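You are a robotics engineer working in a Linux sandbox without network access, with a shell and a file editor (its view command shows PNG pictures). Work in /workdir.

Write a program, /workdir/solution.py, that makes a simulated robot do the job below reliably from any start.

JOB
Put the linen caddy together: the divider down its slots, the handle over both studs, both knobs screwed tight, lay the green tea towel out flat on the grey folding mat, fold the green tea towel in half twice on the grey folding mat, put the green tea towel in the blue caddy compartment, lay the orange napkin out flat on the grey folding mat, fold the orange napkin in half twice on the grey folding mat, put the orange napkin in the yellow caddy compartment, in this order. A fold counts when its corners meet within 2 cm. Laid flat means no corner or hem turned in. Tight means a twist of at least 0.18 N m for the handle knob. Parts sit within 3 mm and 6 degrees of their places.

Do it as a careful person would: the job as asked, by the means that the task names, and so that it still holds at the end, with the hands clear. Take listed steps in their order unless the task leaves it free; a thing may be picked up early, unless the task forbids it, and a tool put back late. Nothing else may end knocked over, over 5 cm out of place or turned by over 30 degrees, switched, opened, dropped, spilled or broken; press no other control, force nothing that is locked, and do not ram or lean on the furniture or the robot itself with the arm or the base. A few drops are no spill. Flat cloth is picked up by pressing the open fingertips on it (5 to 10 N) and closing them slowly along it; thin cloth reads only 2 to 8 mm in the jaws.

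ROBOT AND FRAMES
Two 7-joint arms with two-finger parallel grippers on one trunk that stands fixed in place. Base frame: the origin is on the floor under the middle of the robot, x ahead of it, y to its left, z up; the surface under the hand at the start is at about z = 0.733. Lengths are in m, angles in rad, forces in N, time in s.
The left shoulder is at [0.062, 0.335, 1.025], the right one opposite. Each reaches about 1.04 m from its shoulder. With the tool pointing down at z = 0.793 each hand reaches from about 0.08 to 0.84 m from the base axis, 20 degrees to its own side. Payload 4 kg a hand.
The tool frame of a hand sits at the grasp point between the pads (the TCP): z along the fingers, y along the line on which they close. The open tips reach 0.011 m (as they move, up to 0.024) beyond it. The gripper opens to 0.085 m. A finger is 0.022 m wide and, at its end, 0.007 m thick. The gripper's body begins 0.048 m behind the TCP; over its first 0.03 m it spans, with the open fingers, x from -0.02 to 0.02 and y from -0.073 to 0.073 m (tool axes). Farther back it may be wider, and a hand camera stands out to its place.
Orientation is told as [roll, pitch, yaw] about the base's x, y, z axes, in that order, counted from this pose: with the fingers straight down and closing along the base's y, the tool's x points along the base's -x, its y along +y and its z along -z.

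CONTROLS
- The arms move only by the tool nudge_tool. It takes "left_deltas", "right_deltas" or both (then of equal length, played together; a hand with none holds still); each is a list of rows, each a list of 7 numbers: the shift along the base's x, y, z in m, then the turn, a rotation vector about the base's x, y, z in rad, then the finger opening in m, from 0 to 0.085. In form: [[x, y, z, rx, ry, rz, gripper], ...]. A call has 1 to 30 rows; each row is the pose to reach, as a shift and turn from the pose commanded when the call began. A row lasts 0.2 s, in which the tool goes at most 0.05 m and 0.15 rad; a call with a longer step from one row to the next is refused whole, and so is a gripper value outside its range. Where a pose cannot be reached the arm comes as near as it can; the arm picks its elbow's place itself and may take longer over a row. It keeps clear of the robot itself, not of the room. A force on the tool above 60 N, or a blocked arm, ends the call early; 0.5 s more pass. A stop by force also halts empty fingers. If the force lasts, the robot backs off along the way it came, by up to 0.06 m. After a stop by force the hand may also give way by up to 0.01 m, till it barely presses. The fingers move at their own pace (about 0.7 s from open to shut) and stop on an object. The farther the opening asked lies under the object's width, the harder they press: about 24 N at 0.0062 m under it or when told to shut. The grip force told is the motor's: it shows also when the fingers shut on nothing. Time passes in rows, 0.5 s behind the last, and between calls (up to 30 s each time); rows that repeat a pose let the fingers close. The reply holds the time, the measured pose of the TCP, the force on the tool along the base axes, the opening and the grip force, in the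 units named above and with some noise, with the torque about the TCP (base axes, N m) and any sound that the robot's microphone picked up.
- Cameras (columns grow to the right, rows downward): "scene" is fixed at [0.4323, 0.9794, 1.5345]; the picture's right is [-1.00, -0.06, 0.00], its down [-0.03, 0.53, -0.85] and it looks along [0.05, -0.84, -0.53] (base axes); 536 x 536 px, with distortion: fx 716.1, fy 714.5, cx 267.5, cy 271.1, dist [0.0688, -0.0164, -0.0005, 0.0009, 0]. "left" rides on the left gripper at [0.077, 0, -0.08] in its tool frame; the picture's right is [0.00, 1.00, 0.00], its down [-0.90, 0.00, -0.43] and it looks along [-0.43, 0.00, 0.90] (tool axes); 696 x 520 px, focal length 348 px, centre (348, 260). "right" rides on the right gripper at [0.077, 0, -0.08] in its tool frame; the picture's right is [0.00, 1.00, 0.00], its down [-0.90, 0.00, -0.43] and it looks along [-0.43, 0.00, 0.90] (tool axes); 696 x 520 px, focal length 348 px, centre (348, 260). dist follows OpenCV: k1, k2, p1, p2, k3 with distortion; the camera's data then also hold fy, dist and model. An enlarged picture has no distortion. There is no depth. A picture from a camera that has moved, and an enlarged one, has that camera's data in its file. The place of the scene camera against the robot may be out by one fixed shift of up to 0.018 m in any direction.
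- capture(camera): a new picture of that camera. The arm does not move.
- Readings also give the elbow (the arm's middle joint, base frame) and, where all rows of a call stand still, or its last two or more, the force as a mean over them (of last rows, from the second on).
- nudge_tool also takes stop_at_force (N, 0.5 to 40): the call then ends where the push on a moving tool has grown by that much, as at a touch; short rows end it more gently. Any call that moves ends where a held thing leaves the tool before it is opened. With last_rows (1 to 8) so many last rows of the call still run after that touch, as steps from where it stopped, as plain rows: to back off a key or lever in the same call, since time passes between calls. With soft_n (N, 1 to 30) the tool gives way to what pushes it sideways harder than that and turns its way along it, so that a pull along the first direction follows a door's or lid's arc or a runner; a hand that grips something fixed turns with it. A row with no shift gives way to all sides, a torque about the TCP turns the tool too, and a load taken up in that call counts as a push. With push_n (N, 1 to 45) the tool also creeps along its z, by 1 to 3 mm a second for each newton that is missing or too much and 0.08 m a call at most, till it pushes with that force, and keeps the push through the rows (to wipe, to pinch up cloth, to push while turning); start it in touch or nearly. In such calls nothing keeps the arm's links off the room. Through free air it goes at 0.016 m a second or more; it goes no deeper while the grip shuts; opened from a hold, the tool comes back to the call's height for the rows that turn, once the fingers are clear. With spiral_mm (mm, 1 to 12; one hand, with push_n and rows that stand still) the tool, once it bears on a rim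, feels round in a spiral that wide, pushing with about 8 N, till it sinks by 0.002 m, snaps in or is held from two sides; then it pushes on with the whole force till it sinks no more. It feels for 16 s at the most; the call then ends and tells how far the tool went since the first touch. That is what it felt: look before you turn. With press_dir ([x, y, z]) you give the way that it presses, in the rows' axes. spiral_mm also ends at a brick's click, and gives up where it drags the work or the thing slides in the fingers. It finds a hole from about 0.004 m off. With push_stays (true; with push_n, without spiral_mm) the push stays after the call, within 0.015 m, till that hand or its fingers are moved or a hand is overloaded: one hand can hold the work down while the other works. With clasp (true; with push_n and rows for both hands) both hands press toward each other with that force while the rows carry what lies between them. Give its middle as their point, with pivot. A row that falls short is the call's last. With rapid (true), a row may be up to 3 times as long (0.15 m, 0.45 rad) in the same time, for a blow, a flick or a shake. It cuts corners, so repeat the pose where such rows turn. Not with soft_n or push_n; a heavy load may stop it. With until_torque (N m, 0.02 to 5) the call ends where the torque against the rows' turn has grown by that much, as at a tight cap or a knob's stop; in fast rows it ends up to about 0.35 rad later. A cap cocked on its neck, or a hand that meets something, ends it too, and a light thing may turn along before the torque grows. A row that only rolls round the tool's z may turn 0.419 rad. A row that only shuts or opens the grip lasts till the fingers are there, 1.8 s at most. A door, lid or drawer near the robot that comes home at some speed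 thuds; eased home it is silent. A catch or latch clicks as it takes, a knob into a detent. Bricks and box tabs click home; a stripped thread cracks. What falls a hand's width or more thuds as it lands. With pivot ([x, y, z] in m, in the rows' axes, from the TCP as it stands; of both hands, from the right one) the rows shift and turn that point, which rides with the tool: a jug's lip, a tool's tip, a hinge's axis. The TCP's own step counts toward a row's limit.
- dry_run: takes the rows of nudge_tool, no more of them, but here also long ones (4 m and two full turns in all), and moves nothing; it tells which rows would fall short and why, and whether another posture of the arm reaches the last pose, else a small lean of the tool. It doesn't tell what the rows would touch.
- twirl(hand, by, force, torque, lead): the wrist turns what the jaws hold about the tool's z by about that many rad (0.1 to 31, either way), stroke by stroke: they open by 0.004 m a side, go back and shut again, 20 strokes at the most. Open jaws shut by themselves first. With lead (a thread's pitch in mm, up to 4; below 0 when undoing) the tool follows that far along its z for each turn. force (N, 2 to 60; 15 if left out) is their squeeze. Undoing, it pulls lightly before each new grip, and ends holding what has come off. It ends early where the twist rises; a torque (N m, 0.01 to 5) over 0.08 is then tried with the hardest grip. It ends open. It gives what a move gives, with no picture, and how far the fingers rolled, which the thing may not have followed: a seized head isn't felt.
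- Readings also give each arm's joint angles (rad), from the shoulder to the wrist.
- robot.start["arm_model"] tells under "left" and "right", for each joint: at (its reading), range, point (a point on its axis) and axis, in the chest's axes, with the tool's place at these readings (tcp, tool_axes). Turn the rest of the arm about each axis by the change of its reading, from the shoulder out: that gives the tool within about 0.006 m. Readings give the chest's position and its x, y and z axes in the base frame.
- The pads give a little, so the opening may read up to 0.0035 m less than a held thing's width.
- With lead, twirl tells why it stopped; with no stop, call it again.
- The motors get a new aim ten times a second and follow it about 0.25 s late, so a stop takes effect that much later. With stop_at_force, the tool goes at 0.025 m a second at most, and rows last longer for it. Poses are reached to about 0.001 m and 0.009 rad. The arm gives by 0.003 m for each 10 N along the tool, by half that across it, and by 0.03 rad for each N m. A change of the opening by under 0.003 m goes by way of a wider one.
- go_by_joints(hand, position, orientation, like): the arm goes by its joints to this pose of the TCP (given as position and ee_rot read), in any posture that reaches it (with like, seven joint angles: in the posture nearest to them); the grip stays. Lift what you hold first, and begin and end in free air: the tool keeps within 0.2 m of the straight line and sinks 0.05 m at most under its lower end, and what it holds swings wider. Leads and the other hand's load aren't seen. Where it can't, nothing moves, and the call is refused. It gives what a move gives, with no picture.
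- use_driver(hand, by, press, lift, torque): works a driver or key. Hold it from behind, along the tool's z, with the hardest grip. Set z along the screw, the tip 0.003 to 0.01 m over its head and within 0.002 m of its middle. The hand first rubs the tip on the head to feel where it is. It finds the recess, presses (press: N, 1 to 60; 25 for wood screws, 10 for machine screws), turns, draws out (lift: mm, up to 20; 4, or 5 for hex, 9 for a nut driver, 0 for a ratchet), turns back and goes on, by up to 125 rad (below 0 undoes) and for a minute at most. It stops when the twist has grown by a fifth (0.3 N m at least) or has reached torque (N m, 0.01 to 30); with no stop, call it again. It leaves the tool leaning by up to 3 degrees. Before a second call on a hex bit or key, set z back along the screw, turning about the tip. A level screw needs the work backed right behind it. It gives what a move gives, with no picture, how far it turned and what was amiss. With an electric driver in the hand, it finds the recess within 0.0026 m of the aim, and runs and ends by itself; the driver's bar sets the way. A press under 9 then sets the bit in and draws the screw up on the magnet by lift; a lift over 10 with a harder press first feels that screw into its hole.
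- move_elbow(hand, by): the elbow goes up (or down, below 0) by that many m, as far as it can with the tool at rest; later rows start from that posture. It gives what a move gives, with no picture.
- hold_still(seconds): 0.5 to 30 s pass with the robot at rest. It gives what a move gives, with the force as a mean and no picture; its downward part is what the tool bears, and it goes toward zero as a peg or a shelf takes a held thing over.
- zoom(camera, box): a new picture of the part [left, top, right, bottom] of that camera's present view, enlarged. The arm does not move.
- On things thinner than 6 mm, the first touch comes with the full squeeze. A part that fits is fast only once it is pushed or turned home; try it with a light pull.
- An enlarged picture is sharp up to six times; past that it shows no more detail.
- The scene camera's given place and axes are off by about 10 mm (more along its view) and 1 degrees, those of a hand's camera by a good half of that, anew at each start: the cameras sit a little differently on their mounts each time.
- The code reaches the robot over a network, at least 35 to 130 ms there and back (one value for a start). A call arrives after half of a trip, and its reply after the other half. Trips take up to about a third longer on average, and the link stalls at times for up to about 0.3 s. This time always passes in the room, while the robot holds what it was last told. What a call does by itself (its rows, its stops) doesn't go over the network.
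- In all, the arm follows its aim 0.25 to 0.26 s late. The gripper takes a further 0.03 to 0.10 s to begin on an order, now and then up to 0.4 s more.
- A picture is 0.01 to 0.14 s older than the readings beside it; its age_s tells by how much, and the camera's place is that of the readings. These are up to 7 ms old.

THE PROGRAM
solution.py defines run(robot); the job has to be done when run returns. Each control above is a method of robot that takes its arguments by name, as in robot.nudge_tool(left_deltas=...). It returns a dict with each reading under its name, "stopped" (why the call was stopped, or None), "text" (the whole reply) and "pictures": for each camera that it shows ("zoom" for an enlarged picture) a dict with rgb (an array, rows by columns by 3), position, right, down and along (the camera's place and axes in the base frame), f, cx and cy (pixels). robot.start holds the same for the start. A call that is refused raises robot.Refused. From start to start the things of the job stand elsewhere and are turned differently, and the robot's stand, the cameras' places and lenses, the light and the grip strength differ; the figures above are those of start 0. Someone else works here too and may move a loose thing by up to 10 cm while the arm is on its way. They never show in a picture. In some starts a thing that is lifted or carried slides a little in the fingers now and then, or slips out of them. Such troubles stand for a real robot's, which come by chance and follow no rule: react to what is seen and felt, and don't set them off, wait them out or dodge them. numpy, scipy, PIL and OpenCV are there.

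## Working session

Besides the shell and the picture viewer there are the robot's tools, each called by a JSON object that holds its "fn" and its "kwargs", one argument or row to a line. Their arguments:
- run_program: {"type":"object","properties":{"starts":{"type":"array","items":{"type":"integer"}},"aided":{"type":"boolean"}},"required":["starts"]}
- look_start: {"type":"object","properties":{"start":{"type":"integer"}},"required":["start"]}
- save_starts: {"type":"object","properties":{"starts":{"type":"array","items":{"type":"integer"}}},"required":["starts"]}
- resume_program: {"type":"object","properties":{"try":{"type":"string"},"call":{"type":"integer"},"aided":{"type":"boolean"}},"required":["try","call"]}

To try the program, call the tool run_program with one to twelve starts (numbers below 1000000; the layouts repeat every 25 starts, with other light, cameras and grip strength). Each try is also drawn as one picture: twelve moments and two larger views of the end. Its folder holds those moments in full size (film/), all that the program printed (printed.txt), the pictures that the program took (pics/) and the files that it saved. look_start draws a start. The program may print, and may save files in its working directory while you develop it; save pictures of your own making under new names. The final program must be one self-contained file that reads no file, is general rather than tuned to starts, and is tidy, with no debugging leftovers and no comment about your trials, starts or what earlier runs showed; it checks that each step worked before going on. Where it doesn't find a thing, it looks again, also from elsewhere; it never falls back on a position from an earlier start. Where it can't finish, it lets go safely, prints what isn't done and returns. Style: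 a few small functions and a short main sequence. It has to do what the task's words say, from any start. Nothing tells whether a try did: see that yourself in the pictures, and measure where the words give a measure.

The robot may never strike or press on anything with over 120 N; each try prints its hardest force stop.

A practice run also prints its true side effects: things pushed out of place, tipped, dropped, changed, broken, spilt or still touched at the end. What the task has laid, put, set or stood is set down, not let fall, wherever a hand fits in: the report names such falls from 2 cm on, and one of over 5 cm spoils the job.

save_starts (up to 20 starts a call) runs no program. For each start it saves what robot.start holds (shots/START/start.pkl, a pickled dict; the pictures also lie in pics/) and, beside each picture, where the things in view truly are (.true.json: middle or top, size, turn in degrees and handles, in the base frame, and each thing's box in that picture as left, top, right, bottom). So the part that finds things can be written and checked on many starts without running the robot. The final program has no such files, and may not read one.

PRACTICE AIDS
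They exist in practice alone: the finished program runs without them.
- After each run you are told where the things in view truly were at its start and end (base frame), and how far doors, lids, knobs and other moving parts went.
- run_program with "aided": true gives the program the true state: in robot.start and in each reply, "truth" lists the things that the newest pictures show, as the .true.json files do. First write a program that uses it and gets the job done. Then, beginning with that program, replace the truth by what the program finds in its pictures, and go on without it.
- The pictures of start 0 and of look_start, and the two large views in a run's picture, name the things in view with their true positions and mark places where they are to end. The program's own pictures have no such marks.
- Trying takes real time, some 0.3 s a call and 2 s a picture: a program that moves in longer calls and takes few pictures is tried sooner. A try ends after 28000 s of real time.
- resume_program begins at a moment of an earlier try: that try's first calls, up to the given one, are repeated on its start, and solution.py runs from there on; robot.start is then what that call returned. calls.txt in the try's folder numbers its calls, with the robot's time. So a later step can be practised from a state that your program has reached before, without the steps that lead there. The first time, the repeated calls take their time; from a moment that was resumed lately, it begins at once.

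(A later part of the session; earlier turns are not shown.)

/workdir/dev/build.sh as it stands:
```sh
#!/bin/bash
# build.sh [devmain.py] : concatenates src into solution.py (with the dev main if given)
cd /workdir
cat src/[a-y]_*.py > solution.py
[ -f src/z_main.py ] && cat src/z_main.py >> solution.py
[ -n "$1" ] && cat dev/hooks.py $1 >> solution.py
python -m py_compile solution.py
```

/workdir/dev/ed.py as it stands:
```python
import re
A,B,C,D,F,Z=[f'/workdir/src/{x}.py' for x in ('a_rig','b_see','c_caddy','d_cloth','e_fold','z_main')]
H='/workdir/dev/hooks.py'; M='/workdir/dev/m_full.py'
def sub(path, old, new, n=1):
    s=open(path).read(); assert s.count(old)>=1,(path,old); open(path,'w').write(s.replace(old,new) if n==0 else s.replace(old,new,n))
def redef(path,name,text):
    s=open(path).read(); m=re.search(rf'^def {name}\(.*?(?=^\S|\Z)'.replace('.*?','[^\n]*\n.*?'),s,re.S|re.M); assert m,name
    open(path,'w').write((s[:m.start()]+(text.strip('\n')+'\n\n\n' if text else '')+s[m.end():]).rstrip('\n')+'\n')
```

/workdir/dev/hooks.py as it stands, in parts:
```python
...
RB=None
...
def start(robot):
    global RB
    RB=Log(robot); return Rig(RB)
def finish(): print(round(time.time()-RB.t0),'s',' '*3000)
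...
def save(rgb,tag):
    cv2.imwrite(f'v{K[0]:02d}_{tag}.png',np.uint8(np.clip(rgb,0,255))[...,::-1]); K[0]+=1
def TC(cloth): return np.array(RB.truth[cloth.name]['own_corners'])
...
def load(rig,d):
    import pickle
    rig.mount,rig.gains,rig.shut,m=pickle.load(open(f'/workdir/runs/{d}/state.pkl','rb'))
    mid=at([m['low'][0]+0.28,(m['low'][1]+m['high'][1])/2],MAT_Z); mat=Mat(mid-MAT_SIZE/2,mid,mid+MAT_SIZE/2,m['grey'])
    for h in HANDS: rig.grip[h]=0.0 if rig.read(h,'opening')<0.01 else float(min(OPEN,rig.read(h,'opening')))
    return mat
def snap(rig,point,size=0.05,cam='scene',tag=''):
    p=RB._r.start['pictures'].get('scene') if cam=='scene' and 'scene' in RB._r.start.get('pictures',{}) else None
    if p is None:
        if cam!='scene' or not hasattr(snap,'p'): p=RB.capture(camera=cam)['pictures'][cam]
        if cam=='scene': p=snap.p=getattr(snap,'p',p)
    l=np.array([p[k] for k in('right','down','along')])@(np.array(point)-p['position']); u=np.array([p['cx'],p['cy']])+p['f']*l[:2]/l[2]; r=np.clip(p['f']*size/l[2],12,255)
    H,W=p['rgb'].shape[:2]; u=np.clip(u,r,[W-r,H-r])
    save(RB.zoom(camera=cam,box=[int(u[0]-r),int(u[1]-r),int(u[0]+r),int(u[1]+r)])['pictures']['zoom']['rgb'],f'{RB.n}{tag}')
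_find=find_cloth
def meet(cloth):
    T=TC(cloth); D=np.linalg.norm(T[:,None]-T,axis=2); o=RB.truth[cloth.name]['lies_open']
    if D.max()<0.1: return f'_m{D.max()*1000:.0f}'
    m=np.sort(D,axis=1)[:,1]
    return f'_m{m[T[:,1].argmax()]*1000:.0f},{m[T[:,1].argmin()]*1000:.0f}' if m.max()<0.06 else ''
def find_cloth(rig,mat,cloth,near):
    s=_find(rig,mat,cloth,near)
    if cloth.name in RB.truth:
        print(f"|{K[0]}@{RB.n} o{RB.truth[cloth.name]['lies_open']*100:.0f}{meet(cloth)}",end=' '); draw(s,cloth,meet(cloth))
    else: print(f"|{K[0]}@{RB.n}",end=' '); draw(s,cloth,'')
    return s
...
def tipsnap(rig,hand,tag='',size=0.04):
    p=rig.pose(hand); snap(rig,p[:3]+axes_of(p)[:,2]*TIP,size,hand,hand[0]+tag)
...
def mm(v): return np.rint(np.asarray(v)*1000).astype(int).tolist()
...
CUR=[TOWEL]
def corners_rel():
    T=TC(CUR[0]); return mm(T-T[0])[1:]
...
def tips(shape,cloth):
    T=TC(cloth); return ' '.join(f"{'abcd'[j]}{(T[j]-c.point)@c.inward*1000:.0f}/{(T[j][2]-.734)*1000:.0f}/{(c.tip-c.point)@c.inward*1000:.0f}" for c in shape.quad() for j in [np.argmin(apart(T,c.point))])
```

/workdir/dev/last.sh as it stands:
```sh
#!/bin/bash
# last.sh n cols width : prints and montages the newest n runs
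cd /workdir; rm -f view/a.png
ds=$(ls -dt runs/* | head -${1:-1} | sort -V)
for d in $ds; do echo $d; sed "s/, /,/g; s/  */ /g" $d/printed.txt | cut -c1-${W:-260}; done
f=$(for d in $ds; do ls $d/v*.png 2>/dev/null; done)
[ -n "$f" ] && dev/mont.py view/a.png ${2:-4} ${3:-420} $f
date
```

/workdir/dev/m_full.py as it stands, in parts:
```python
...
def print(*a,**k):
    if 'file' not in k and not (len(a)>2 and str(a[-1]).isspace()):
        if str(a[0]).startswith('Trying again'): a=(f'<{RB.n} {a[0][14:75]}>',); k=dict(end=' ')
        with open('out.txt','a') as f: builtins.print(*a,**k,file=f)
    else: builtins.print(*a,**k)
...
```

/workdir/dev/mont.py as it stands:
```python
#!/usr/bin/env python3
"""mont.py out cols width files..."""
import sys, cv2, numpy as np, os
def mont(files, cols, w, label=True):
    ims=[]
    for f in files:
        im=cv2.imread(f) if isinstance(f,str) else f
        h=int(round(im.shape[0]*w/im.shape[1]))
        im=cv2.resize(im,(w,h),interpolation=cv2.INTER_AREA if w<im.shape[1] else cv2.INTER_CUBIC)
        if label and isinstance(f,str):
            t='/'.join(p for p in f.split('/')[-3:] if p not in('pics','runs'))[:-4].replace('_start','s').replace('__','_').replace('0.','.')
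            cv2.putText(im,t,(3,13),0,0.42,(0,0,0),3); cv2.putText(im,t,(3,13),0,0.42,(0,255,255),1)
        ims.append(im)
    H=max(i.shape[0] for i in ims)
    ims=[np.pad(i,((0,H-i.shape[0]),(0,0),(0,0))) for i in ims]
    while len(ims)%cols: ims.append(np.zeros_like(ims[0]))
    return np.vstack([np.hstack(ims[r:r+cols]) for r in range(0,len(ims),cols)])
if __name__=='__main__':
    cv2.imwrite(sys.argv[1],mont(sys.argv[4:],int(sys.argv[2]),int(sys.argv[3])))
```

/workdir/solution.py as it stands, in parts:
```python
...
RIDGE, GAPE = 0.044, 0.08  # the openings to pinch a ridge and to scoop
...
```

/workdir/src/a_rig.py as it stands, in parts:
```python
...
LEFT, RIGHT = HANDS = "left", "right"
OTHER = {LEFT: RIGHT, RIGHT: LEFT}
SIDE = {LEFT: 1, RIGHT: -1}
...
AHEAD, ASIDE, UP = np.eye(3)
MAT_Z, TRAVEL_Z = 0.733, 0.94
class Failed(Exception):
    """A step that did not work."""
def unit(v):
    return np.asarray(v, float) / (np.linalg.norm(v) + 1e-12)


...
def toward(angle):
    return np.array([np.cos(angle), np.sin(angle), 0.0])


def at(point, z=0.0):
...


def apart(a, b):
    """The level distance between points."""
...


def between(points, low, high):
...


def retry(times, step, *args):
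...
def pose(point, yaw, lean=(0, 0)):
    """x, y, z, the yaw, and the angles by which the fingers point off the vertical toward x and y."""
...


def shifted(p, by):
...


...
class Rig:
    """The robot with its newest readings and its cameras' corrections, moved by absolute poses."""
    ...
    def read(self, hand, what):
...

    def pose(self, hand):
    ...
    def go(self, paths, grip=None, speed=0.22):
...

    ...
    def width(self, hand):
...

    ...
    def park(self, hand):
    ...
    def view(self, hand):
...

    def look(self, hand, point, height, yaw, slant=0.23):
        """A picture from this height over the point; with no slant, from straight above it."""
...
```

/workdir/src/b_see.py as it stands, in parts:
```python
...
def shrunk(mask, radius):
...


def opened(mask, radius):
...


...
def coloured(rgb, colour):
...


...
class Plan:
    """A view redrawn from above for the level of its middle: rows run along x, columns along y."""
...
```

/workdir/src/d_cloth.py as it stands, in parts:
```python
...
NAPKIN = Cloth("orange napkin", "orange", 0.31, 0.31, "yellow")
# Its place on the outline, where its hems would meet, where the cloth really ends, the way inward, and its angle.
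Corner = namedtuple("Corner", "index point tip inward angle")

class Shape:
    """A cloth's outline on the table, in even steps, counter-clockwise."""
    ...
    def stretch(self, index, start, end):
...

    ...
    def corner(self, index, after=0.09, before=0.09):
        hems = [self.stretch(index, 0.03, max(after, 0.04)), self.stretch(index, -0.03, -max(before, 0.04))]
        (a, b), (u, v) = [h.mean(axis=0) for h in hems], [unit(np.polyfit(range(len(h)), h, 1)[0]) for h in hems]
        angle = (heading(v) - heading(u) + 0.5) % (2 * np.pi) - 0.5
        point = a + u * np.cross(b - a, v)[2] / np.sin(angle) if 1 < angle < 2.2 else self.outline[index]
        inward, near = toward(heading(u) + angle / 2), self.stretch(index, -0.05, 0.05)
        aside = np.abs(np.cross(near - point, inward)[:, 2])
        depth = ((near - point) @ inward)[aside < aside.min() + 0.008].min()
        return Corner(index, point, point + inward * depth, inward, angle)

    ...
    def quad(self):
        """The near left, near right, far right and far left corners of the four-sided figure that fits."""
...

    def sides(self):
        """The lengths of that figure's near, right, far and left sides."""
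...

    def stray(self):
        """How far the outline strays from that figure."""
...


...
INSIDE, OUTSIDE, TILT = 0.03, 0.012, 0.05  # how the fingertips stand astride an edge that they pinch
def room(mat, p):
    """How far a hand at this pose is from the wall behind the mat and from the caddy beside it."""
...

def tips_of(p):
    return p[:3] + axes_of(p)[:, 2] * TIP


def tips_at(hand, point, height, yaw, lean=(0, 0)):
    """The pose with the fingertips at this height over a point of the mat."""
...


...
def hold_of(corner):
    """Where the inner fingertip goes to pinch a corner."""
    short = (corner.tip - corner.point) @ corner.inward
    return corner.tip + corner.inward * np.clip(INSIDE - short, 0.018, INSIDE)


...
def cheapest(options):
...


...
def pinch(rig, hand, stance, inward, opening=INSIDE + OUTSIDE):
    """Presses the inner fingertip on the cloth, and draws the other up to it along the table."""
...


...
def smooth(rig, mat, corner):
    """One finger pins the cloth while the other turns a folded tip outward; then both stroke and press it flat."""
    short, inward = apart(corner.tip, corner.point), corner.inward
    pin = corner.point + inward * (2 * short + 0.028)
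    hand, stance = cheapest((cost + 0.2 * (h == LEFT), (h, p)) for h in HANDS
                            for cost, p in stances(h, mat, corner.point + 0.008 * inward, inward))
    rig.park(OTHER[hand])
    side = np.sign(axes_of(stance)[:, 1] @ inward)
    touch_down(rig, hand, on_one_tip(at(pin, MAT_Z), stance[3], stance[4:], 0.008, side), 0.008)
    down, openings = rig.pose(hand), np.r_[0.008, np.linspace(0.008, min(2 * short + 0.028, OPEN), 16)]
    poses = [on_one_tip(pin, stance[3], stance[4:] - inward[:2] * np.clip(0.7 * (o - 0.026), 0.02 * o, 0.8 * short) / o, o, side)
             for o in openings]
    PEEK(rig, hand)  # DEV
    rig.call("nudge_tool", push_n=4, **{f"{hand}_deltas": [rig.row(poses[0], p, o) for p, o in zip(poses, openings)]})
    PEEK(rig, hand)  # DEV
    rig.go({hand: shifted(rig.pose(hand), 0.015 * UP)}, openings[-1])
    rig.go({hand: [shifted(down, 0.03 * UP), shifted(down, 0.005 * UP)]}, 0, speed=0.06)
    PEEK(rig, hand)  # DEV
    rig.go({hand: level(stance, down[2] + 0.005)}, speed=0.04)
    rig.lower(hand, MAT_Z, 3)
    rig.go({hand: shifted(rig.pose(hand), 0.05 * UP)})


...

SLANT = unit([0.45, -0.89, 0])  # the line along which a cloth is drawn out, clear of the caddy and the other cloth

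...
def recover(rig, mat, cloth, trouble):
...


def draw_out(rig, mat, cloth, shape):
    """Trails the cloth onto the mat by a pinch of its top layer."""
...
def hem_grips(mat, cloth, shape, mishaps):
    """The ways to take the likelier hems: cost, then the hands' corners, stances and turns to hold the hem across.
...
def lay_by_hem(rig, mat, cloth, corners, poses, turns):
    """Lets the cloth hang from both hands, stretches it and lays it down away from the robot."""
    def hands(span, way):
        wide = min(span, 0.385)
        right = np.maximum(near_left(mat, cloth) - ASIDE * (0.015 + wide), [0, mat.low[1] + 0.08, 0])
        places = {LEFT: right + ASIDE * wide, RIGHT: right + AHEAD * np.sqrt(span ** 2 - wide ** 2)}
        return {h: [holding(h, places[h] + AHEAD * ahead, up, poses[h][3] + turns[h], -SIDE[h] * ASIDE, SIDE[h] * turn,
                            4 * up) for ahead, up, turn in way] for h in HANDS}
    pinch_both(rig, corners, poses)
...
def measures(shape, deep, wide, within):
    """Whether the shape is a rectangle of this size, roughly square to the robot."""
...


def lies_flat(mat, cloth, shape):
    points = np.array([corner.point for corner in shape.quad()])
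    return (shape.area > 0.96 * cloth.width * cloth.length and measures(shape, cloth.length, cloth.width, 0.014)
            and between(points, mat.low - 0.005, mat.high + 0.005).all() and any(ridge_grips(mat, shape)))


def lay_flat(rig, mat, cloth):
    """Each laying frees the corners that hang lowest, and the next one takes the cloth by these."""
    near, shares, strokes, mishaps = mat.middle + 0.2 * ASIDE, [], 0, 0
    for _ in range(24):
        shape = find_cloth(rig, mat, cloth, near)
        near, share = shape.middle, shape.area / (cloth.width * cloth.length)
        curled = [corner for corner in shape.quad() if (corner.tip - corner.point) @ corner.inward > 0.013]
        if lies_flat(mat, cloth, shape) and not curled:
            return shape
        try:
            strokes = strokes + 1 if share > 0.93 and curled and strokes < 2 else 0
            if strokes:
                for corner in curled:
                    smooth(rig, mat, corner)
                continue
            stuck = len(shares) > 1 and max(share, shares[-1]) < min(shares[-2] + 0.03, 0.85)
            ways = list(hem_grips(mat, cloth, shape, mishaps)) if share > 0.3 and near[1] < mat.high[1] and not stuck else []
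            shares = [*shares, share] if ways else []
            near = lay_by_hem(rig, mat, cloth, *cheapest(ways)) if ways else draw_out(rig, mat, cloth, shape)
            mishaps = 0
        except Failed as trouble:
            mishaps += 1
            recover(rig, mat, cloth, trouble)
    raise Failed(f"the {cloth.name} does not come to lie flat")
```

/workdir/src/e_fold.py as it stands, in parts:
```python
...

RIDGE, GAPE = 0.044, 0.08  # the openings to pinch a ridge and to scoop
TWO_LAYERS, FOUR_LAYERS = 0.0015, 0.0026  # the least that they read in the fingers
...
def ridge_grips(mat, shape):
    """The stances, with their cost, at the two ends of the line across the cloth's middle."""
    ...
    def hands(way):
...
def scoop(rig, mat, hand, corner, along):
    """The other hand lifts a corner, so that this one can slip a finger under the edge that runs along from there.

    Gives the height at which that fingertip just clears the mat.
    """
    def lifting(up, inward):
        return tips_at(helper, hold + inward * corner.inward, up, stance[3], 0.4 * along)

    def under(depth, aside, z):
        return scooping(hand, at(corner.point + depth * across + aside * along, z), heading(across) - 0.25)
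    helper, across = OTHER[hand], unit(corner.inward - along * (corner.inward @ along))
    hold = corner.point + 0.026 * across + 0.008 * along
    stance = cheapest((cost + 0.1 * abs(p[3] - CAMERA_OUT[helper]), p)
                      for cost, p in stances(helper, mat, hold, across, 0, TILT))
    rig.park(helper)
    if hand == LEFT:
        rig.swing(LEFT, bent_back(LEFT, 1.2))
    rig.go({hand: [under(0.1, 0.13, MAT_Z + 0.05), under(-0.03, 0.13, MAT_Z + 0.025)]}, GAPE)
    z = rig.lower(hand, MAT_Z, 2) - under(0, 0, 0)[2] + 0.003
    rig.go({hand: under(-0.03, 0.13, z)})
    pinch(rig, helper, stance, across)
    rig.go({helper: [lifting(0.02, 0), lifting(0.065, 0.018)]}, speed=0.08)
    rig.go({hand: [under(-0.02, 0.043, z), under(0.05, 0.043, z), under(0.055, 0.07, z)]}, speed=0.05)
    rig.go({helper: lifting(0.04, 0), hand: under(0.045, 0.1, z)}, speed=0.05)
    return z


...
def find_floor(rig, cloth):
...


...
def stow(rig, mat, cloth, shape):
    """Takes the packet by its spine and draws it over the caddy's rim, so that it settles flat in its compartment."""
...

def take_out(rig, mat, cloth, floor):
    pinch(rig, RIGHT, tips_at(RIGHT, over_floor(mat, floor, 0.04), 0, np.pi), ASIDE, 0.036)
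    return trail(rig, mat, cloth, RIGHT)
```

View /workdir/view/a.png

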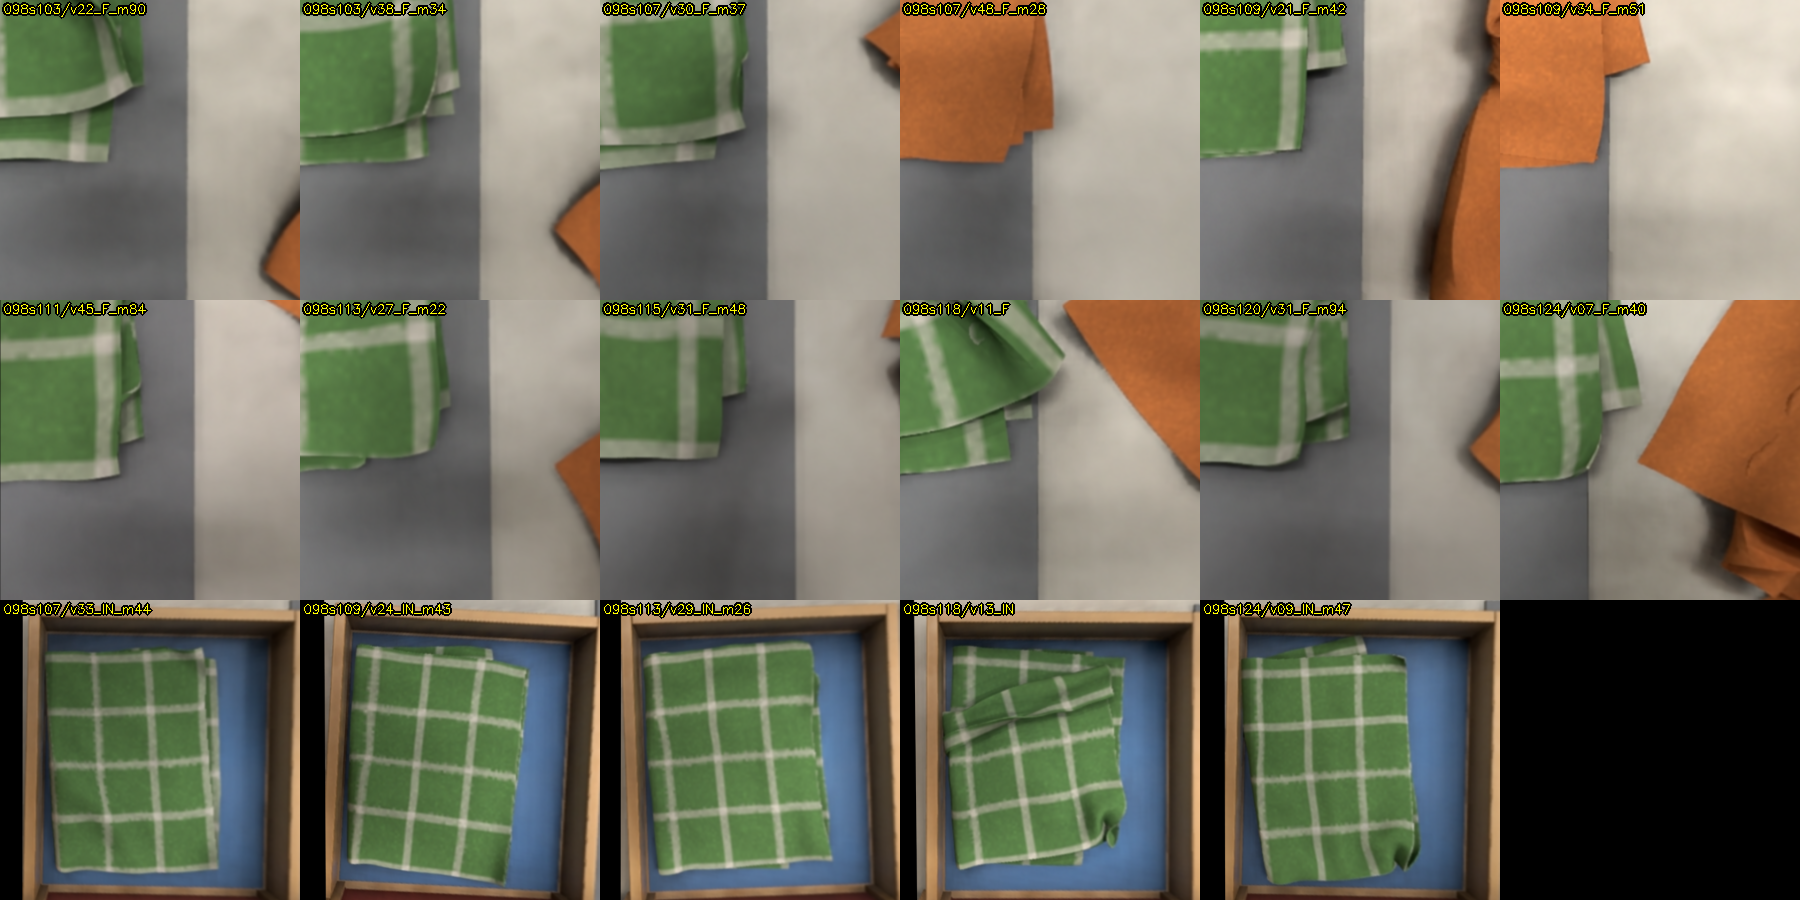

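```bash
cd /workdir; cat src/c_caddy.py
```

```text
# ---------------------------------------------------------------- finding the things on the table

Mat, MAT_SIZE = namedtuple("Mat", "low middle high grey"), np.array([0.56, 0.45, 0])
FLOOR_Z, STUD_Z, STUD_SPAN, SLOT_FROM_END = 0.736, 0.868, 0.234, 0.254
LEAST_TURN = 25  # rad that a knob must have run down its stud before a stiff twist means that it is tight
# Colour, length, width, top when lying on the mat, and the TCP's height to take it, once it has entered and when seated.
Part = namedtuple("Part", "name colour length width top take_z enter_z seat_z")
DIVIDER = Part("divider", "red", 0.212, 0.015, 0.789, 0.782, 0.893, 0.785)
HANDLE = Part("handle", "mint", 0.264, 0.026, 0.749, 0.758, 0.9, 0.875)
KNOB = Part("knob", None, 0.03, 0.03, 0.748, 0.760, 0.903, 0.8985)
PROBES = sorted(((along, across) for along in range(-3, 4) for across in (-1, 0, 1)), key=lambda p: np.hypot(*p))
OVERVIEWS = (([0.56, -0.3, MAT_Z], 0.45), ([0.5, -0.3, MAT_Z], np.pi), ([0.55, -0.25, MAT_Z], 1.5 * np.pi),
             ([0.55, -0.5, MAT_Z], 0.5 * np.pi))


def search(rig, name, find):
    """What find makes of the first overview in which it finds anything."""
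    for point, yaw in OVERVIEWS:
        found = find(rig.look(RIGHT, np.array(point), 0.55, yaw))
        if found is not None:
            return found
    raise Failed(f"the {name} is nowhere to be seen")


def table_plan(view, z):
    return Plan(view, np.array([0.55, -0.3, z]), 0.55, 0.002)


def mat_in(view):
    """The mat: the largest even grey patch. Its colour comes with it."""
    plan = table_plan(view, MAT_Z)
    shade = np.log(plan.rgb + 1)
    dull = plan.seen & (np.ptp(shade, axis=2) < 0.2)
    dull[:, :200] = dull[:, 400:] = dull[:200] = dull[350:] = False
    grey = np.median(plan.rgb[dull], axis=0)
    shade = cv2.blur(shade - np.log(grey + 1), (3, 3))
    for outline in plan.outlines(opened((np.ptp(shade, axis=2) < 0.07) & (np.abs(shade[..., 1] + 0.1) < 0.35), 6))[:1]:
        low, high = np.percentile(outline, [3, 97], axis=0)
        if 0.45 < high[0] - low[0] < MAT_SIZE[0] + 0.03 and abs(high[1] - low[1] - MAT_SIZE[1]) < 0.02:
            middle = at([low[0] + MAT_SIZE[0] / 2, (low[1] + high[1]) / 2], MAT_Z)  # the far edge may lie in shadow
            return Mat(middle - MAT_SIZE / 2, middle, middle + MAT_SIZE / 2, grey)
    return None


def floor_in(view, colour):
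    plan = table_plan(view, FLOOR_Z)
    boxes = [Box(o) for o in plan.outlines(opened(coloured(plan.rgb, colour), 2))[:1]]
    return boxes[0] if boxes and boxes[0].width > 0.1 else None


def slot_in(view):
    """The middle of the strip between the caddy's two floors and the way along it."""
    blue, yellow = floor_in(view, "blue"), floor_in(view, "yellow")
    if blue is None or yellow is None:
        return None
    ways = [toward(heading(blue.along) + quarter * np.pi / 2) for quarter in range(4)]
    quarter = np.argmax(np.dot(ways, yellow.middle - blue.middle))
    end = blue.middle - ways[quarter] * (blue.width if quarter % 2 else blue.length) / 2
    return end + ways[quarter] * SLOT_FROM_END, np.cross(UP, ways[quarter])


def find_stud(rig, near):
    near = at(near, STUD_Z)
    for height in (0.16, 0.15, 0.19):
        found = spot(rig.look(RIGHT, near, height, 0.5 * np.pi, 0), near, 0.0032, 0.02, by_colour=True)
        if found is not None and apart(found, near) < 0.005:
            return found
        near = near if found is None else found
    raise Failed("a stud is not to be seen")


def stud_places(rig):
    middle = search(rig, "caddy", slot_in)[0]
    slot = slot_in(rig.look(RIGHT, middle, 0.38, 0.5 * np.pi, 0.17))
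    if slot is None:
        raise Failed("the caddy is not where it was seen")
    return [slot[0] + slot[1] * STUD_SPAN * end for end in (-0.5, 0.5)]


def part_in(plan, part, mat, near):
    """The box of the loose part nearest to a point, or None."""
    if part.colour:
        mask = closed(coloured(plan.rgb, part.colour), 2)
    else:
        value = plan.rgb.max(axis=2)
        mask = plan.seen & (value < 0.55 * cv2.medianBlur(np.uint8(value.clip(0, 255)), int(0.04 / plan.step) * 2 + 1))
        mask = binary_fill_holes(closed(mask, round(0.004 / plan.step)))
    boxes = [Box(o) for o in plan.outlines(opened(mask, round(0.003 / plan.step)))]
    boxes = [b for b in boxes if -0.008 < b.length - part.length < 0.012 + 0.15 * part.length
             and b.width > 0.8 * part.width and np.all(b.middle[:2] > mat.low[:2] - [0.01, 0.0])
             and np.all(b.middle[:2] < mat.high[:2] + [0.01, 0.1])]
    return min(boxes, key=lambda b: apart(b.middle, near), default=None)


def holes_in(view, box):
    return [spot(view, box.middle + box.along * STUD_SPAN * end, 0.0045, 0.015) for end in (-0.5, 0.5)]


def find_part(rig, mat, part):
    return search(rig, part.name, lambda view: part_in(table_plan(view, part.top), part, mat, mat.middle))


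def calibrate(rig, mat, hand):
    """Finds how the hand's camera sits on its mount from the handle's holes, seen from all round."""
    box = find_part(rig, mat, HANDLE)
    marks = np.array([box.middle + box.along * STUD_SPAN * end for end in (-0.5, 0.5)])
    rig.park(OTHER[hand])
    aim = min(marks, key=lambda m: apart(m, SHOULDER[hand] + 0.3 * AHEAD)) * 0.4 + box.middle * 0.6
    views, sightings = [], []
    for turn, height in ((0.5, 0.38), (1.7, 0.27), (2.9, 0.4), (4.1, 0.27), (5.3, 0.35)):
        views.append(rig.look(hand, aim, height, heading(aim - SHOULDER[hand]) + turn))
        sightings += [(len(views) - 1, m, views[-1].pixels(p)) for m, p in enumerate(holes_in(views[-1], box))
                      if p is not None]
    rig.park(LEFT)
    mount, miss = fit_mount(views, sightings, marks) if len(sightings) > 5 else (None, np.inf)
    if miss > 0.6:
        raise Failed("the handle's holes were not seen well from all round")
    plans = [Plan(view, mat.middle, 0.2, 0.005) for view in views]
    grey = np.median(np.vstack([plan.rgb[plan.seen] for plan in plans]), axis=0)
    rig.mount[hand], rig.gains[hand] = mount, rig.gains[hand] * 125 / grey


# ---------------------------------------------------------------- putting the caddy together

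def knob_yaw(rig, box, post, plan):
    """The yaw that keeps the hand and its camera off the caddy's post and the fingers off dark things."""
    def room(yaw):
        x, y = -toward(yaw), toward(yaw + np.pi / 2)
        corners = box.middle + np.array([0.095 * x, -0.065 * x, 0.06 * y, -0.06 * y, 0.08 * x + 0.04 * y, 0.08 * x - 0.04 * y])
        under = plan.rgb[plan.cells(box.middle + np.outer([-0.035, 0.035], y))].min() / np.median(plan.rgb)
        return min(apart(corners, post).min(), 0.06) + 0.1 * min(under, 0.6) - 0.001 * abs(yaw - np.pi / 2)
    return max(heading(box.middle - SHOULDER[RIGHT]) + np.arange(0.4, 5.9, 0.1), key=room)


def take_part(rig, mat, part, post):
    """Picks the part up after a last look from close by. Gives the pose of the grip."""
    box = find_part(rig, mat, part)
    for _ in range(4):
        yaw = 0.5 * np.pi if part is KNOB else wrist_yaw(RIGHT, box.middle, heading(box.along), 1.5 * np.pi)
        view = rig.look(RIGHT, box.middle, 0.27, yaw, 0 if part is KNOB else 0.38)
        plan = Plan(view, box.middle, 0.25)
        aim, box = box, part_in(plan, part, mat, box.middle) or find_part(rig, mat, part)
        if apart(aim.middle, box.middle) < 0.015 and apart(rig.pose(RIGHT), box.middle) < 0.15:
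            break
    if part is KNOB:
        yaw = knob_yaw(rig, box, post, plan)
    else:
        holes = holes_in(view, box) if part is HANDLE else [None]
        if all(h is not None for h in holes):
            box.middle, box.along = np.mean(holes, axis=0), unit(holes[1] - holes[0])
        yaw = wrist_yaw(RIGHT, box.middle, heading(box.along), yaw)
    grip = reaching(RIGHT, at(box.middle, part.take_z), yaw)
    rig.travel({RIGHT: shifted(grip, 0.045 * UP)}, part.width + 0.024)
    rig.settle(RIGHT, shifted(grip, 0.045 * UP))
    if rig.lower(RIGHT, part.take_z, 8) > part.take_z + 0.004:
        raise Failed(f"the fingers met something on the way to the {part.name}")
    rig.settle(RIGHT, grip)
    rig.fingers([RIGHT], 0)
    if abs(rig.width(RIGHT) - part.width + 0.001) > 0.003:
        rig.fingers([RIGHT], OPEN)
        raise Failed(f"the {part.name} is not in the fingers")
    return rig.pose(RIGHT)


def feel_down(rig, start, z, force):
    """Lowers the held part to a height, trying a little to each side where it catches. True if it gets there."""
    for probe in PROBES:
        above = shifted(level(start, rig.pose(RIGHT)[2]), axes_of(start) @ np.r_[probe, -3] * [0.0013, 0.001, 0.0013])
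        if any(probe):
            rig.go({RIGHT: [level(rig.pose(RIGHT), above[2]), above]}, speed=0.02)
            rig.settle(RIGHT, above)
        if rig.lower(RIGHT, z - 0.003, force, 0.008) < z:
            return True
    return False


def spiral_down(rig, start, z, force):
    """As feel_down, for a part that is held firmly enough to be pressed on."""
    for width in (3, 4):
        if rig.lower(RIGHT, z - 0.003, 2 * force) > z:
            rig.call("nudge_tool", right_deltas=[[0.0] * 7] * 2, push_n=8, spiral_mm=width)
        if rig.pose(RIGHT)[2] < z:
            return True
        rig.go({RIGHT: [level(rig.pose(RIGHT), start[2]), start]})
    return False


def seat_part(rig, part, grip, place, yaw):
    """Lowers the held part into its place, or else lays it back."""
    pitch = grip[4:] @ toward(grip[3])[:2]
    over = pose(at(place, 0.914), yaw, pitch * toward(yaw))
    rig.travel({RIGHT: shifted(over, 0.015 * UP)}, clear=0.96)
    rig.settle(RIGHT, over)
    seated = ((spiral_down if part is KNOB else feel_down)(rig, over, part.enter_z, 1.5)
              and feel_down(rig, rig.pose(RIGHT), part.seat_z + 0.0025, 4.5)
              and abs(rig.lower(RIGHT, part.seat_z - 0.008, 6, 0.008) - part.seat_z) < 0.003)
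    if not seated:
        rig.travel({RIGHT: shifted(grip, 0.03 * UP)}, clear=0.96)
        rig.lower(RIGHT, grip[2] - 0.005, 4)
    rig.fingers([RIGHT], part.width + 0.02)
    if not seated:
        raise Failed(f"the {part.name} did not go into its place")


def fit_bar(rig, mat, part):
    far, near = (find_stud(rig, place) for place in stud_places(rig))
    grip = take_part(rig, mat, part, near)
    middle = (far + near) / 2
    seat_part(rig, part, grip, middle, wrist_yaw(RIGHT, middle, heading(near - far), grip[3]))


def fit_knob(rig, mat, end):
    places = stud_places(rig)
    stud = find_stud(rig, places[end])
    seat_part(rig, KNOB, take_part(rig, mat, KNOB, places[1]), stud, 2.6)


def tighten(rig):
    """Screws the knob between the fingers down till it is tight. One that binds on the way is backed off."""
    turned = 0
    for _ in range(10):
        reply = rig.call("twirl", hand=RIGHT, by=31, lead=1.0, torque=0.25)
        turned += abs(reply["fingers rolled"])
        if reply["stopped"] and turned < LEAST_TURN:
            turned -= abs(rig.call("twirl", hand=RIGHT, by=-min(turned + 0.1, 6), lead=-1.0)["fingers rolled"])
        elif "torque asked" in (reply["stopped"] or ""):
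            return
    raise Failed("a knob does not get tight")


def assemble(rig, mat):
    for part in (DIVIDER, HANDLE):
        retry(5, fit_bar, rig, mat, part)
    for end in (0, 1):
        retry(5, fit_knob, rig, mat, end)
        tighten(rig)
```

```bash
cd /workdir; python - <<'E'
import sys,re; sys.path.insert(0,'dev')
from ed import *
s=open(D).read(); s=''.join(l for l in s.splitlines(True) if '# DEV' not in l); open(D,'w').write(s)
sub(D,'''# Its place on the outline, where its hems would meet, where the cloth really ends, the way inward, and its angle.
Corner = namedtuple("Corner", "index point tip inward angle")''','''# Its place on the outline, where its hems would meet, where the cloth ends, how far short, the way inward, its angle.
Corner = namedtuple("Corner", "index point tip short inward angle")


def line_through(points):
    """A point and the way of the line that most of the points follow."""
    dx, dy, x, y = cv2.fitLine(np.float32(points[:, :2] * 1000), cv2.DIST_HUBER, 1, 0.01, 0.001).ravel()
    way = at([dx, dy])
    return at([x / 1000, y / 1000], points[0, 2]), way * np.sign(way @ (points[-1] - points[0]))''')
sub(D,'''        hems = [self.stretch(index, 0.03, max(after, 0.04)), self.stretch(index, -0.03, -max(before, 0.04))]
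        (a, b), (u, v) = [h.mean(axis=0) for h in hems], [unit(np.polyfit(range(len(h)), h, 1)[0]) for h in hems]
''','''        a, u = line_through(self.stretch(index, 0.03, max(after, 0.04)))
        b, v = line_through(self.stretch(index, -0.03, -max(before, 0.04)))
''')
sub(D,'''        depth = ((near - point) @ inward)[aside < aside.min() + 0.008].min()
        return Corner(index, point, point + inward * depth, inward, angle)''','''        short = ((near - point) @ inward)[aside < aside.min() + 0.008].min()
        return Corner(index, point, point + inward * short, short, inward, angle)''')
sub(D,'''    short = (corner.tip - corner.point) @ corner.inward
    return corner.tip + corner.inward * np.clip(INSIDE - short, 0.018, INSIDE)''','''    return corner.tip + corner.inward * np.clip(INSIDE - corner.short, 0.018, INSIDE)''')
sub(D,"short, inward = apart(corner.tip, corner.point), corner.inward","short, inward = corner.short, corner.inward")
sub(D,'''def tips_of(p):''','''def kept_clear(mat, p):
    """The pose, moved toward the mat's middle as far as the wall and the caddy ask."""
    moved = (shifted(p, by * unit(at(mat.middle - p[:3]))) for by in np.arange(0, 0.2, 0.004))
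    return next((q for q in moved if room(mat, q) > 0.014), p)


def tips_of(p):''')
sub(D,'''        return {h: [holding(h, places[h] + AHEAD * ahead, up, poses[h][3] + turns[h], -SIDE[h] * ASIDE, SIDE[h] * turn,
                            4 * up) for ahead, up, turn in way] for h in HANDS}''','''        return {h: [kept_clear(mat, holding(h, places[h] + AHEAD * ahead, up, poses[h][3] + turns[h], SIDE[h] * turn))
                    for ahead, up, turn in way] for h in HANDS}''')
redef(D,'holding','''
def holding(hand, point, height, yaw, turn):
    """The pose, turned off the yaw of a hanging cloth, that holds a corner with no slack in the hem between the hands."""
    lean = min(np.arccos(min(np.sqrt(0.5) / np.cos(turn), 1)), 4 * height)
    return tips_at(hand, point, height, yaw + turn, toward(turn - SIDE[hand] * np.pi / 2) * lean)
''')
redef(D,'lies_flat','''
def lies_flat(mat, cloth, shape):
    return (shape.area > 0.96 * cloth.width * cloth.length and measures(shape, cloth.length, cloth.width, 0.014)
            and all(c.short < CURLED + 0.002 and between(c.point, mat.low - 0.005, mat.high + 0.005) for c in shape.quad())
            and any(ridge_grips(mat, shape)))
''')
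sub(D,'''SLANT = unit''','''CURLED = 0.0095  # a corner that ends so much short of where its hems meet has its tip turned in
SLANT = unit''')
redef(D,'lay_flat','''
def lay_flat(rig, mat, cloth):
    """Each laying frees the corners that hang lowest, and the next one takes the cloth by these."""
    near, shares, strokes, mishaps = mat.middle + 0.2 * ASIDE, [], 0, 0
    for _ in range(30):
        shape = find_cloth(rig, mat, cloth, near)
        near, share = shape.middle, shape.area / (cloth.width * cloth.length)
        curled = [corner for corner in shape.quad()[0 if len(shares) > 3 and share > 0.93 else 2:]
                  if CURLED < corner.short < 0.045 and abs(corner.angle - np.pi / 2) < 0.25]
        try:
            if curled and strokes and share > 0.6:
                strokes -= 1
                for corner in curled:
                    smooth(rig, mat, corner)
                continue
            if lies_flat(mat, cloth, shape):
                return shape
            stuck = len(shares) > 1 and max(share, shares[-1]) < min(shares[-2] + 0.03, 0.85)
            ways = list(hem_grips(mat, cloth, shape, mishaps)) if share > 0.3 and near[1] < mat.high[1] and not stuck else []
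            shares, strokes = ([*shares, share], 2) if ways else ([], 0)
            near = lay_by_hem(rig, mat, cloth, *cheapest(ways)) if ways else draw_out(rig, mat, cloth, shape)
            mishaps = 0
        except Failed as trouble:
            mishaps += 1
            recover(rig, mat, cloth, trouble)
    raise Failed(f"the {cloth.name} does not come to lie flat")
''')
# scoop: the hand goes back the way it came when the helper's pinch fails
sub(F,'''    pinch(rig, helper, stance, across)
''','''    try:
        retry(2, pinch, rig, helper, stance, across)
    except Failed:
        rig.park(helper)
        rig.go({hand: [under(-0.03, 0.13, MAT_Z + 0.04), under(0.1, 0.13, MAT_Z + 0.1)]})
        raise
''')
sub(F,'''def take_out(''','''def packet_in(rig, cloth, floor):
    """The shape of what hides a compartment's floor, or None."""
    plan = Plan(rig.look(RIGHT, floor.middle, 0.33, 0.5 * np.pi, 0.25), floor.middle + 0.006 * UP, 0.14)
    points = plan.points(np.moveaxis(np.indices(plan.seen.shape), 0, -1)) - floor.middle
    inside = np.abs(points @ np.array([floor.along, np.cross(UP, floor.along)]).T) < np.array([floor.length, floor.width]) / 2
    outlines = plan.outlines(opened(~coloured(plan.rgb, cloth.floor) & shrunk(inside.all(axis=2), 3), 4))
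    return Shape(outlines[0]) if outlines else None


def take_out(''')
sub(H,"{(c.tip-c.point)@c.inward*1000:.0f}","{c.short*1000:.0f}")
E
cat > dev/m_h.py <<'E'
_clamp=clamp
def clamp(rig,hand,*a):
    try: _clamp(rig,hand,*a)
    except Failed: pass
    print('c',round(rig.width(hand)*1000,2)); tipsnap(rig,hand,'c',0.06)
_go=Rig.go
def go2(self,paths,*a,**k):
    _go(self,paths,*a,**k)
    if traceback.extract_stack()[-2].name=='stow': snap(self,tips_of(self.pose(RIGHT))+0.06*ASIDE,0.17); print(corners_rel())
Rig.go=go2
def run(robot):
    rig=start(robot); print(time.strftime('%X'))
    try:
        mat=load(rig,'042_start11'); rig.view(RIGHT)
        cloth=CUR[0]=NAPKIN
        shape=_find(rig,mat,cloth,np.array(RB.truth[cloth.name]['centre']))
        for step in (fold_hanging,turn_sideways,fold_over,turn_back): shape=find_cloth(rig,mat,cloth,step(rig,mat,cloth,shape)); print(corners_rel(),mm(shape.sides()),mm(shape.stray()))
        stow(rig,mat,cloth,shape); floor=find_floor(rig,cloth); s=packet_in(rig,cloth,floor); print(meet(cloth),mm(s.sides()),mm(s.stray()),mm([floor.length,floor.width])); save(rig.view(RIGHT).rgb,'in')
        take_out(rig,mat,cloth,floor); find_cloth(rig,mat,cloth,mat.middle)
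    except Exception: print(traceback.format_exc(chain=False)[-500:])
    finish()
E
dev/build.sh dev/m_h.py
```

```text
(no output)
```

{"fn": "resume_program", "kwargs": {
  "try": "042_start11",
  "call": 329,
  "aided": true
}}

```text
start 11: the program ran to its end; ended at 980 s after 108 calls; force stops 0; side effects: none; picture: runs/107_start11/film.png
truly, at the start (base frame, m): caddy divider middle [0.327, -0.205, 0.761], turned 87.0 degrees; caddy handle middle [0.584, -0.222, 0.741], turned 6.0 degrees; handle knob middle [0.362, -0.456, 0.744], turned 138.0 degrees; handle knob middle [0.505, -0.376, 0.744], turned 36.0 degrees; green tea towel middle [0.294, 0.027, 0.747], its own corners [[0.287, 0.116, 0.731], [0.251, 0.057, 0.733], [0.389, -0.057, 0.734], [0.313, 0.005, 0.781]], 26% lying open; grey folding mat top [0.5, -0.285, 0.733], turned -90.0 degrees; blue caddy compartment top [0.378, -0.645, 0.736], turned -90.0 degrees; orange napkin middle [0.58, 0.085, 0.746], its own corners [[0.623, 0.095, 0.732], [0.668, 0.046, 0.734], [0.582, -0.029, 0.731], [0.518, 0.2, 0.732]], 31% lying open; yellow caddy compartment top [0.621, -0.645, 0.736], turned -90.0 degrees; linen caddy middle [0.49, -0.645, 0.805], turned -90.0 degrees; fountain tower middle [0.44, 0.278, 0.797], turned -90.0 degrees; fountain auger middle [0.535, 0.297, 0.819], turned -90.0 degrees; small tier middle [0.325, 0.293, 0.743], turned -90.0 degrees
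truly, at the end (base frame, m): caddy divider middle [0.51, -0.646, 0.764], turned 90.0 degrees; caddy handle middle [0.51, -0.645, 0.858], turned 90.0 degrees; handle knob middle [0.51, -0.762, 0.883], turned 138.0 degrees; handle knob middle [0.51, -0.528, 0.883], turned 36.0 degrees; green tea towel middle [0.363, -0.644, 0.747], its own corners [[0.303, -0.749, 0.737], [0.275, -0.54, 0.75], [0.256, -0.543, 0.771], [0.269, -0.743, 0.751]], 32% lying open; grey folding mat top [0.5, -0.285, 0.733], turned -90.0 degrees; blue caddy compartment top [0.378, -0.644, 0.736], turned -90.0 degrees; orange napkin middle [0.57, -0.25, 0.745], its own corners [[0.507, -0.129, 0.741], [0.589, -0.118, 0.736], [0.592, -0.201, 0.772], [0.529, -0.39, 0.742]], 27% lying open; yellow caddy compartment top [0.621, -0.645, 0.736], turned -90.0 degrees; fountain tower middle [0.44, 0.278, 0.797], turned -90.0 degrees; medium tier middle [0.425, 0.383, 0.743], turned -90.0 degrees; fountain auger middle [0.535, 0.297, 0.819], turned -90.0 degrees; tier spacer middle [0.29, 0.572, 0.738], turned -90.0 degrees; small tier middle [0.325, 0.293, 0.743], turned -90.0 degrees; auger cap middle [0.53, 0.398, 0.742], turned -90.0 degrees
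```

```bash
cd /workdir; dev/last.sh 1 5 340
```

```text
runs/107_start11
23:25:26
l5.1 r2.1 |0@20 o50_m4,7 [[-3,3,1],[3,-312,3],[1,-308,-3]] [315,157,317,156] 8
|1@27 o51_m5,7 [[3,3,2],[-310,-10,4],[-307,-8,-2]] [156,321,155,311] 6
r1.7 c 1.5
|3@52 o25 [[0,5,2],[-70,-176,1],[-2,3,4]] [159,147,167,153] 13
|4@59 o26 [[-5,1,2],[157,-104,3],[-7,-10,5]] [152,171,149,158] 11
l1.9 [[-4,2,1],[162,-94,5],[-9,-6,5]]
c 3.1
[[-5,-2,1],[174,61,7],[-3,-7,6]]
[[-4,3,2],[157,-43,19],[-1,17,5]]
[[-4,3,2],[157,-50,19],[-5,16,5]]
 [148,158,169,156] 17 [208,197]
r1.7 |11@108 o27 315 s 
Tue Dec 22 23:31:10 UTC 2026
```

View /workdir/view/a.png

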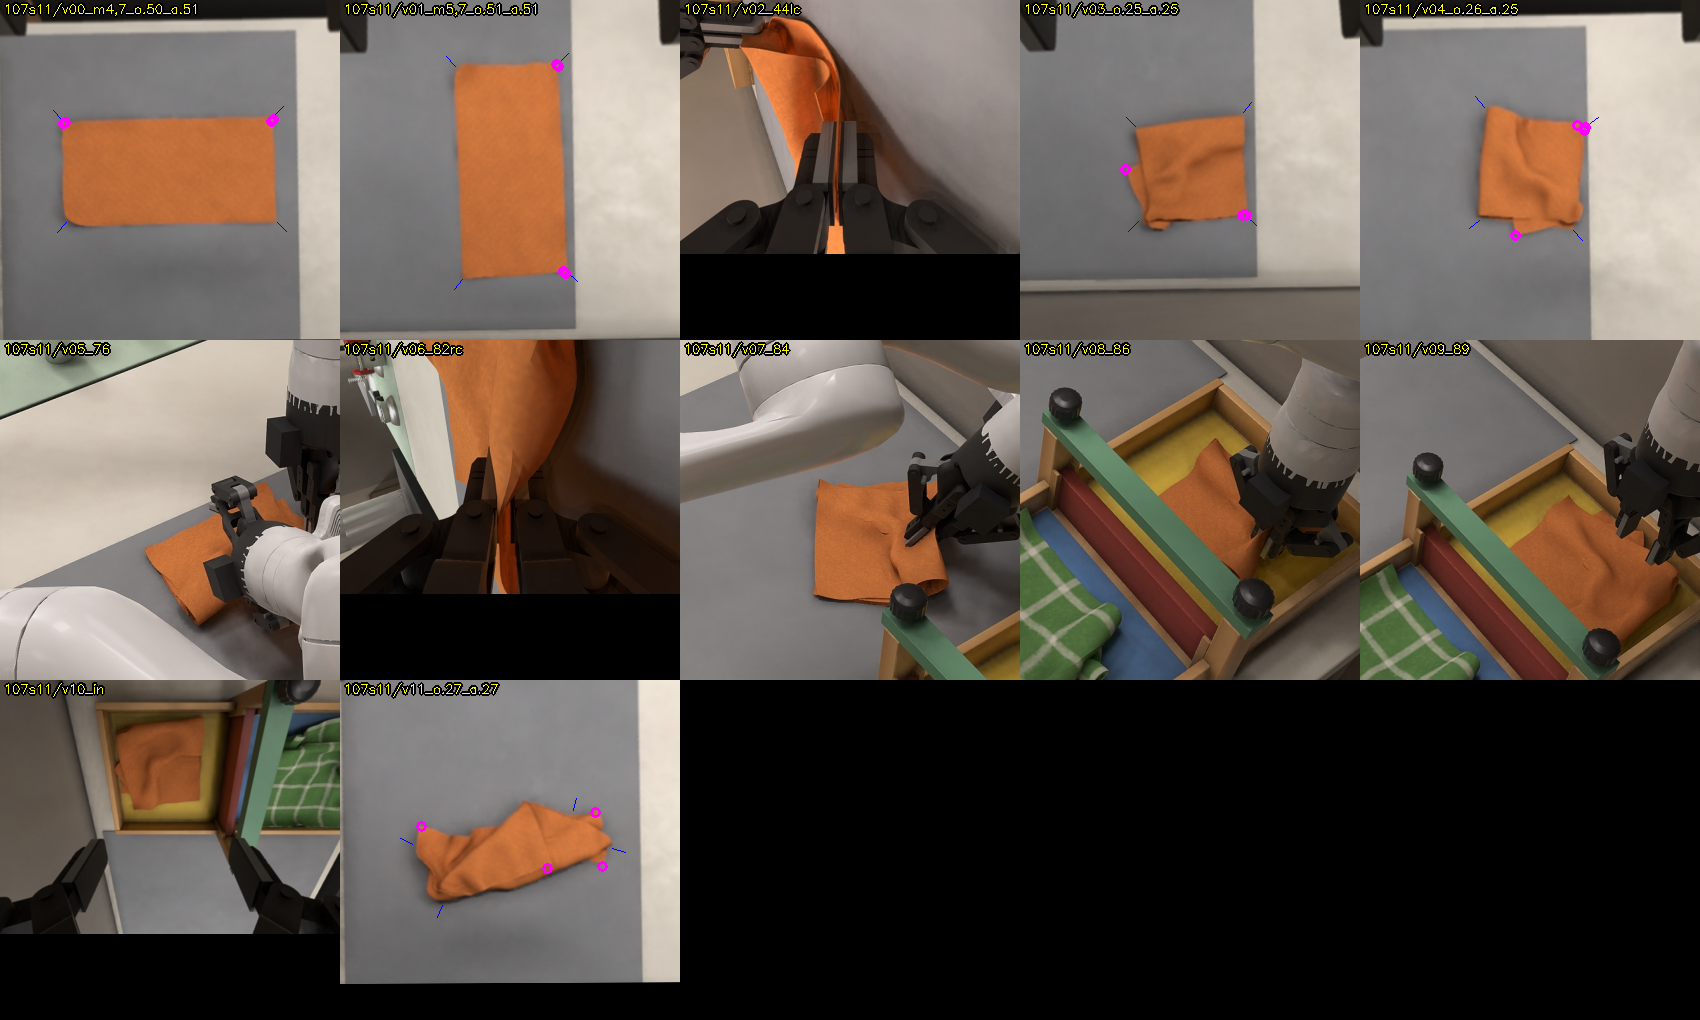

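```bash
cd /workdir; python - <<'E'
import sys,re; sys.path.insert(0,'dev')
from ed import *
sub(F,"[lifting(0.02, 0), lifting(0.065, 0.018)]","[lifting(0.02, 0), lifting(0.046, 0.008)]")
sub(F,"helper: lifting(0.04, 0), hand","helper: lifting(0.036, 0), hand")
sub(F,"RIDGE, GAPE = 0.044, 0.08 ","RIDGE, GAPE = 0.044, 0.084 ")
sub('dev/m_h.py',"    if traceback.extract_stack()[-2].name=='stow': snap(self,tips_of(self.pose(RIGHT))+0.06*ASIDE,0.17); print(corners_rel())","""    for h in HANDS:
        if self.grip[OTHER[h]]==0 and self.grip[h]==GAPE and h in paths: tipsnap(self,h,'s',0.08)
    if traceback.extract_stack()[-2].name=='stow': self.view(RIGHT); print(corners_rel())""")
sub('dev/m_h.py',"        take_out(rig,mat,cloth,floor); find_cloth(rig,mat,cloth,mat.middle)\n","")
sub('dev/m_h.py',"tipsnap(rig,hand,'c',0.06)","tipsnap(rig,hand,'c',0.06); print(mm(TC(CUR[0])-tips_of(rig.pose(hand))))")
E
dev/build.sh dev/m_h.py
```

```text
(no output)
```

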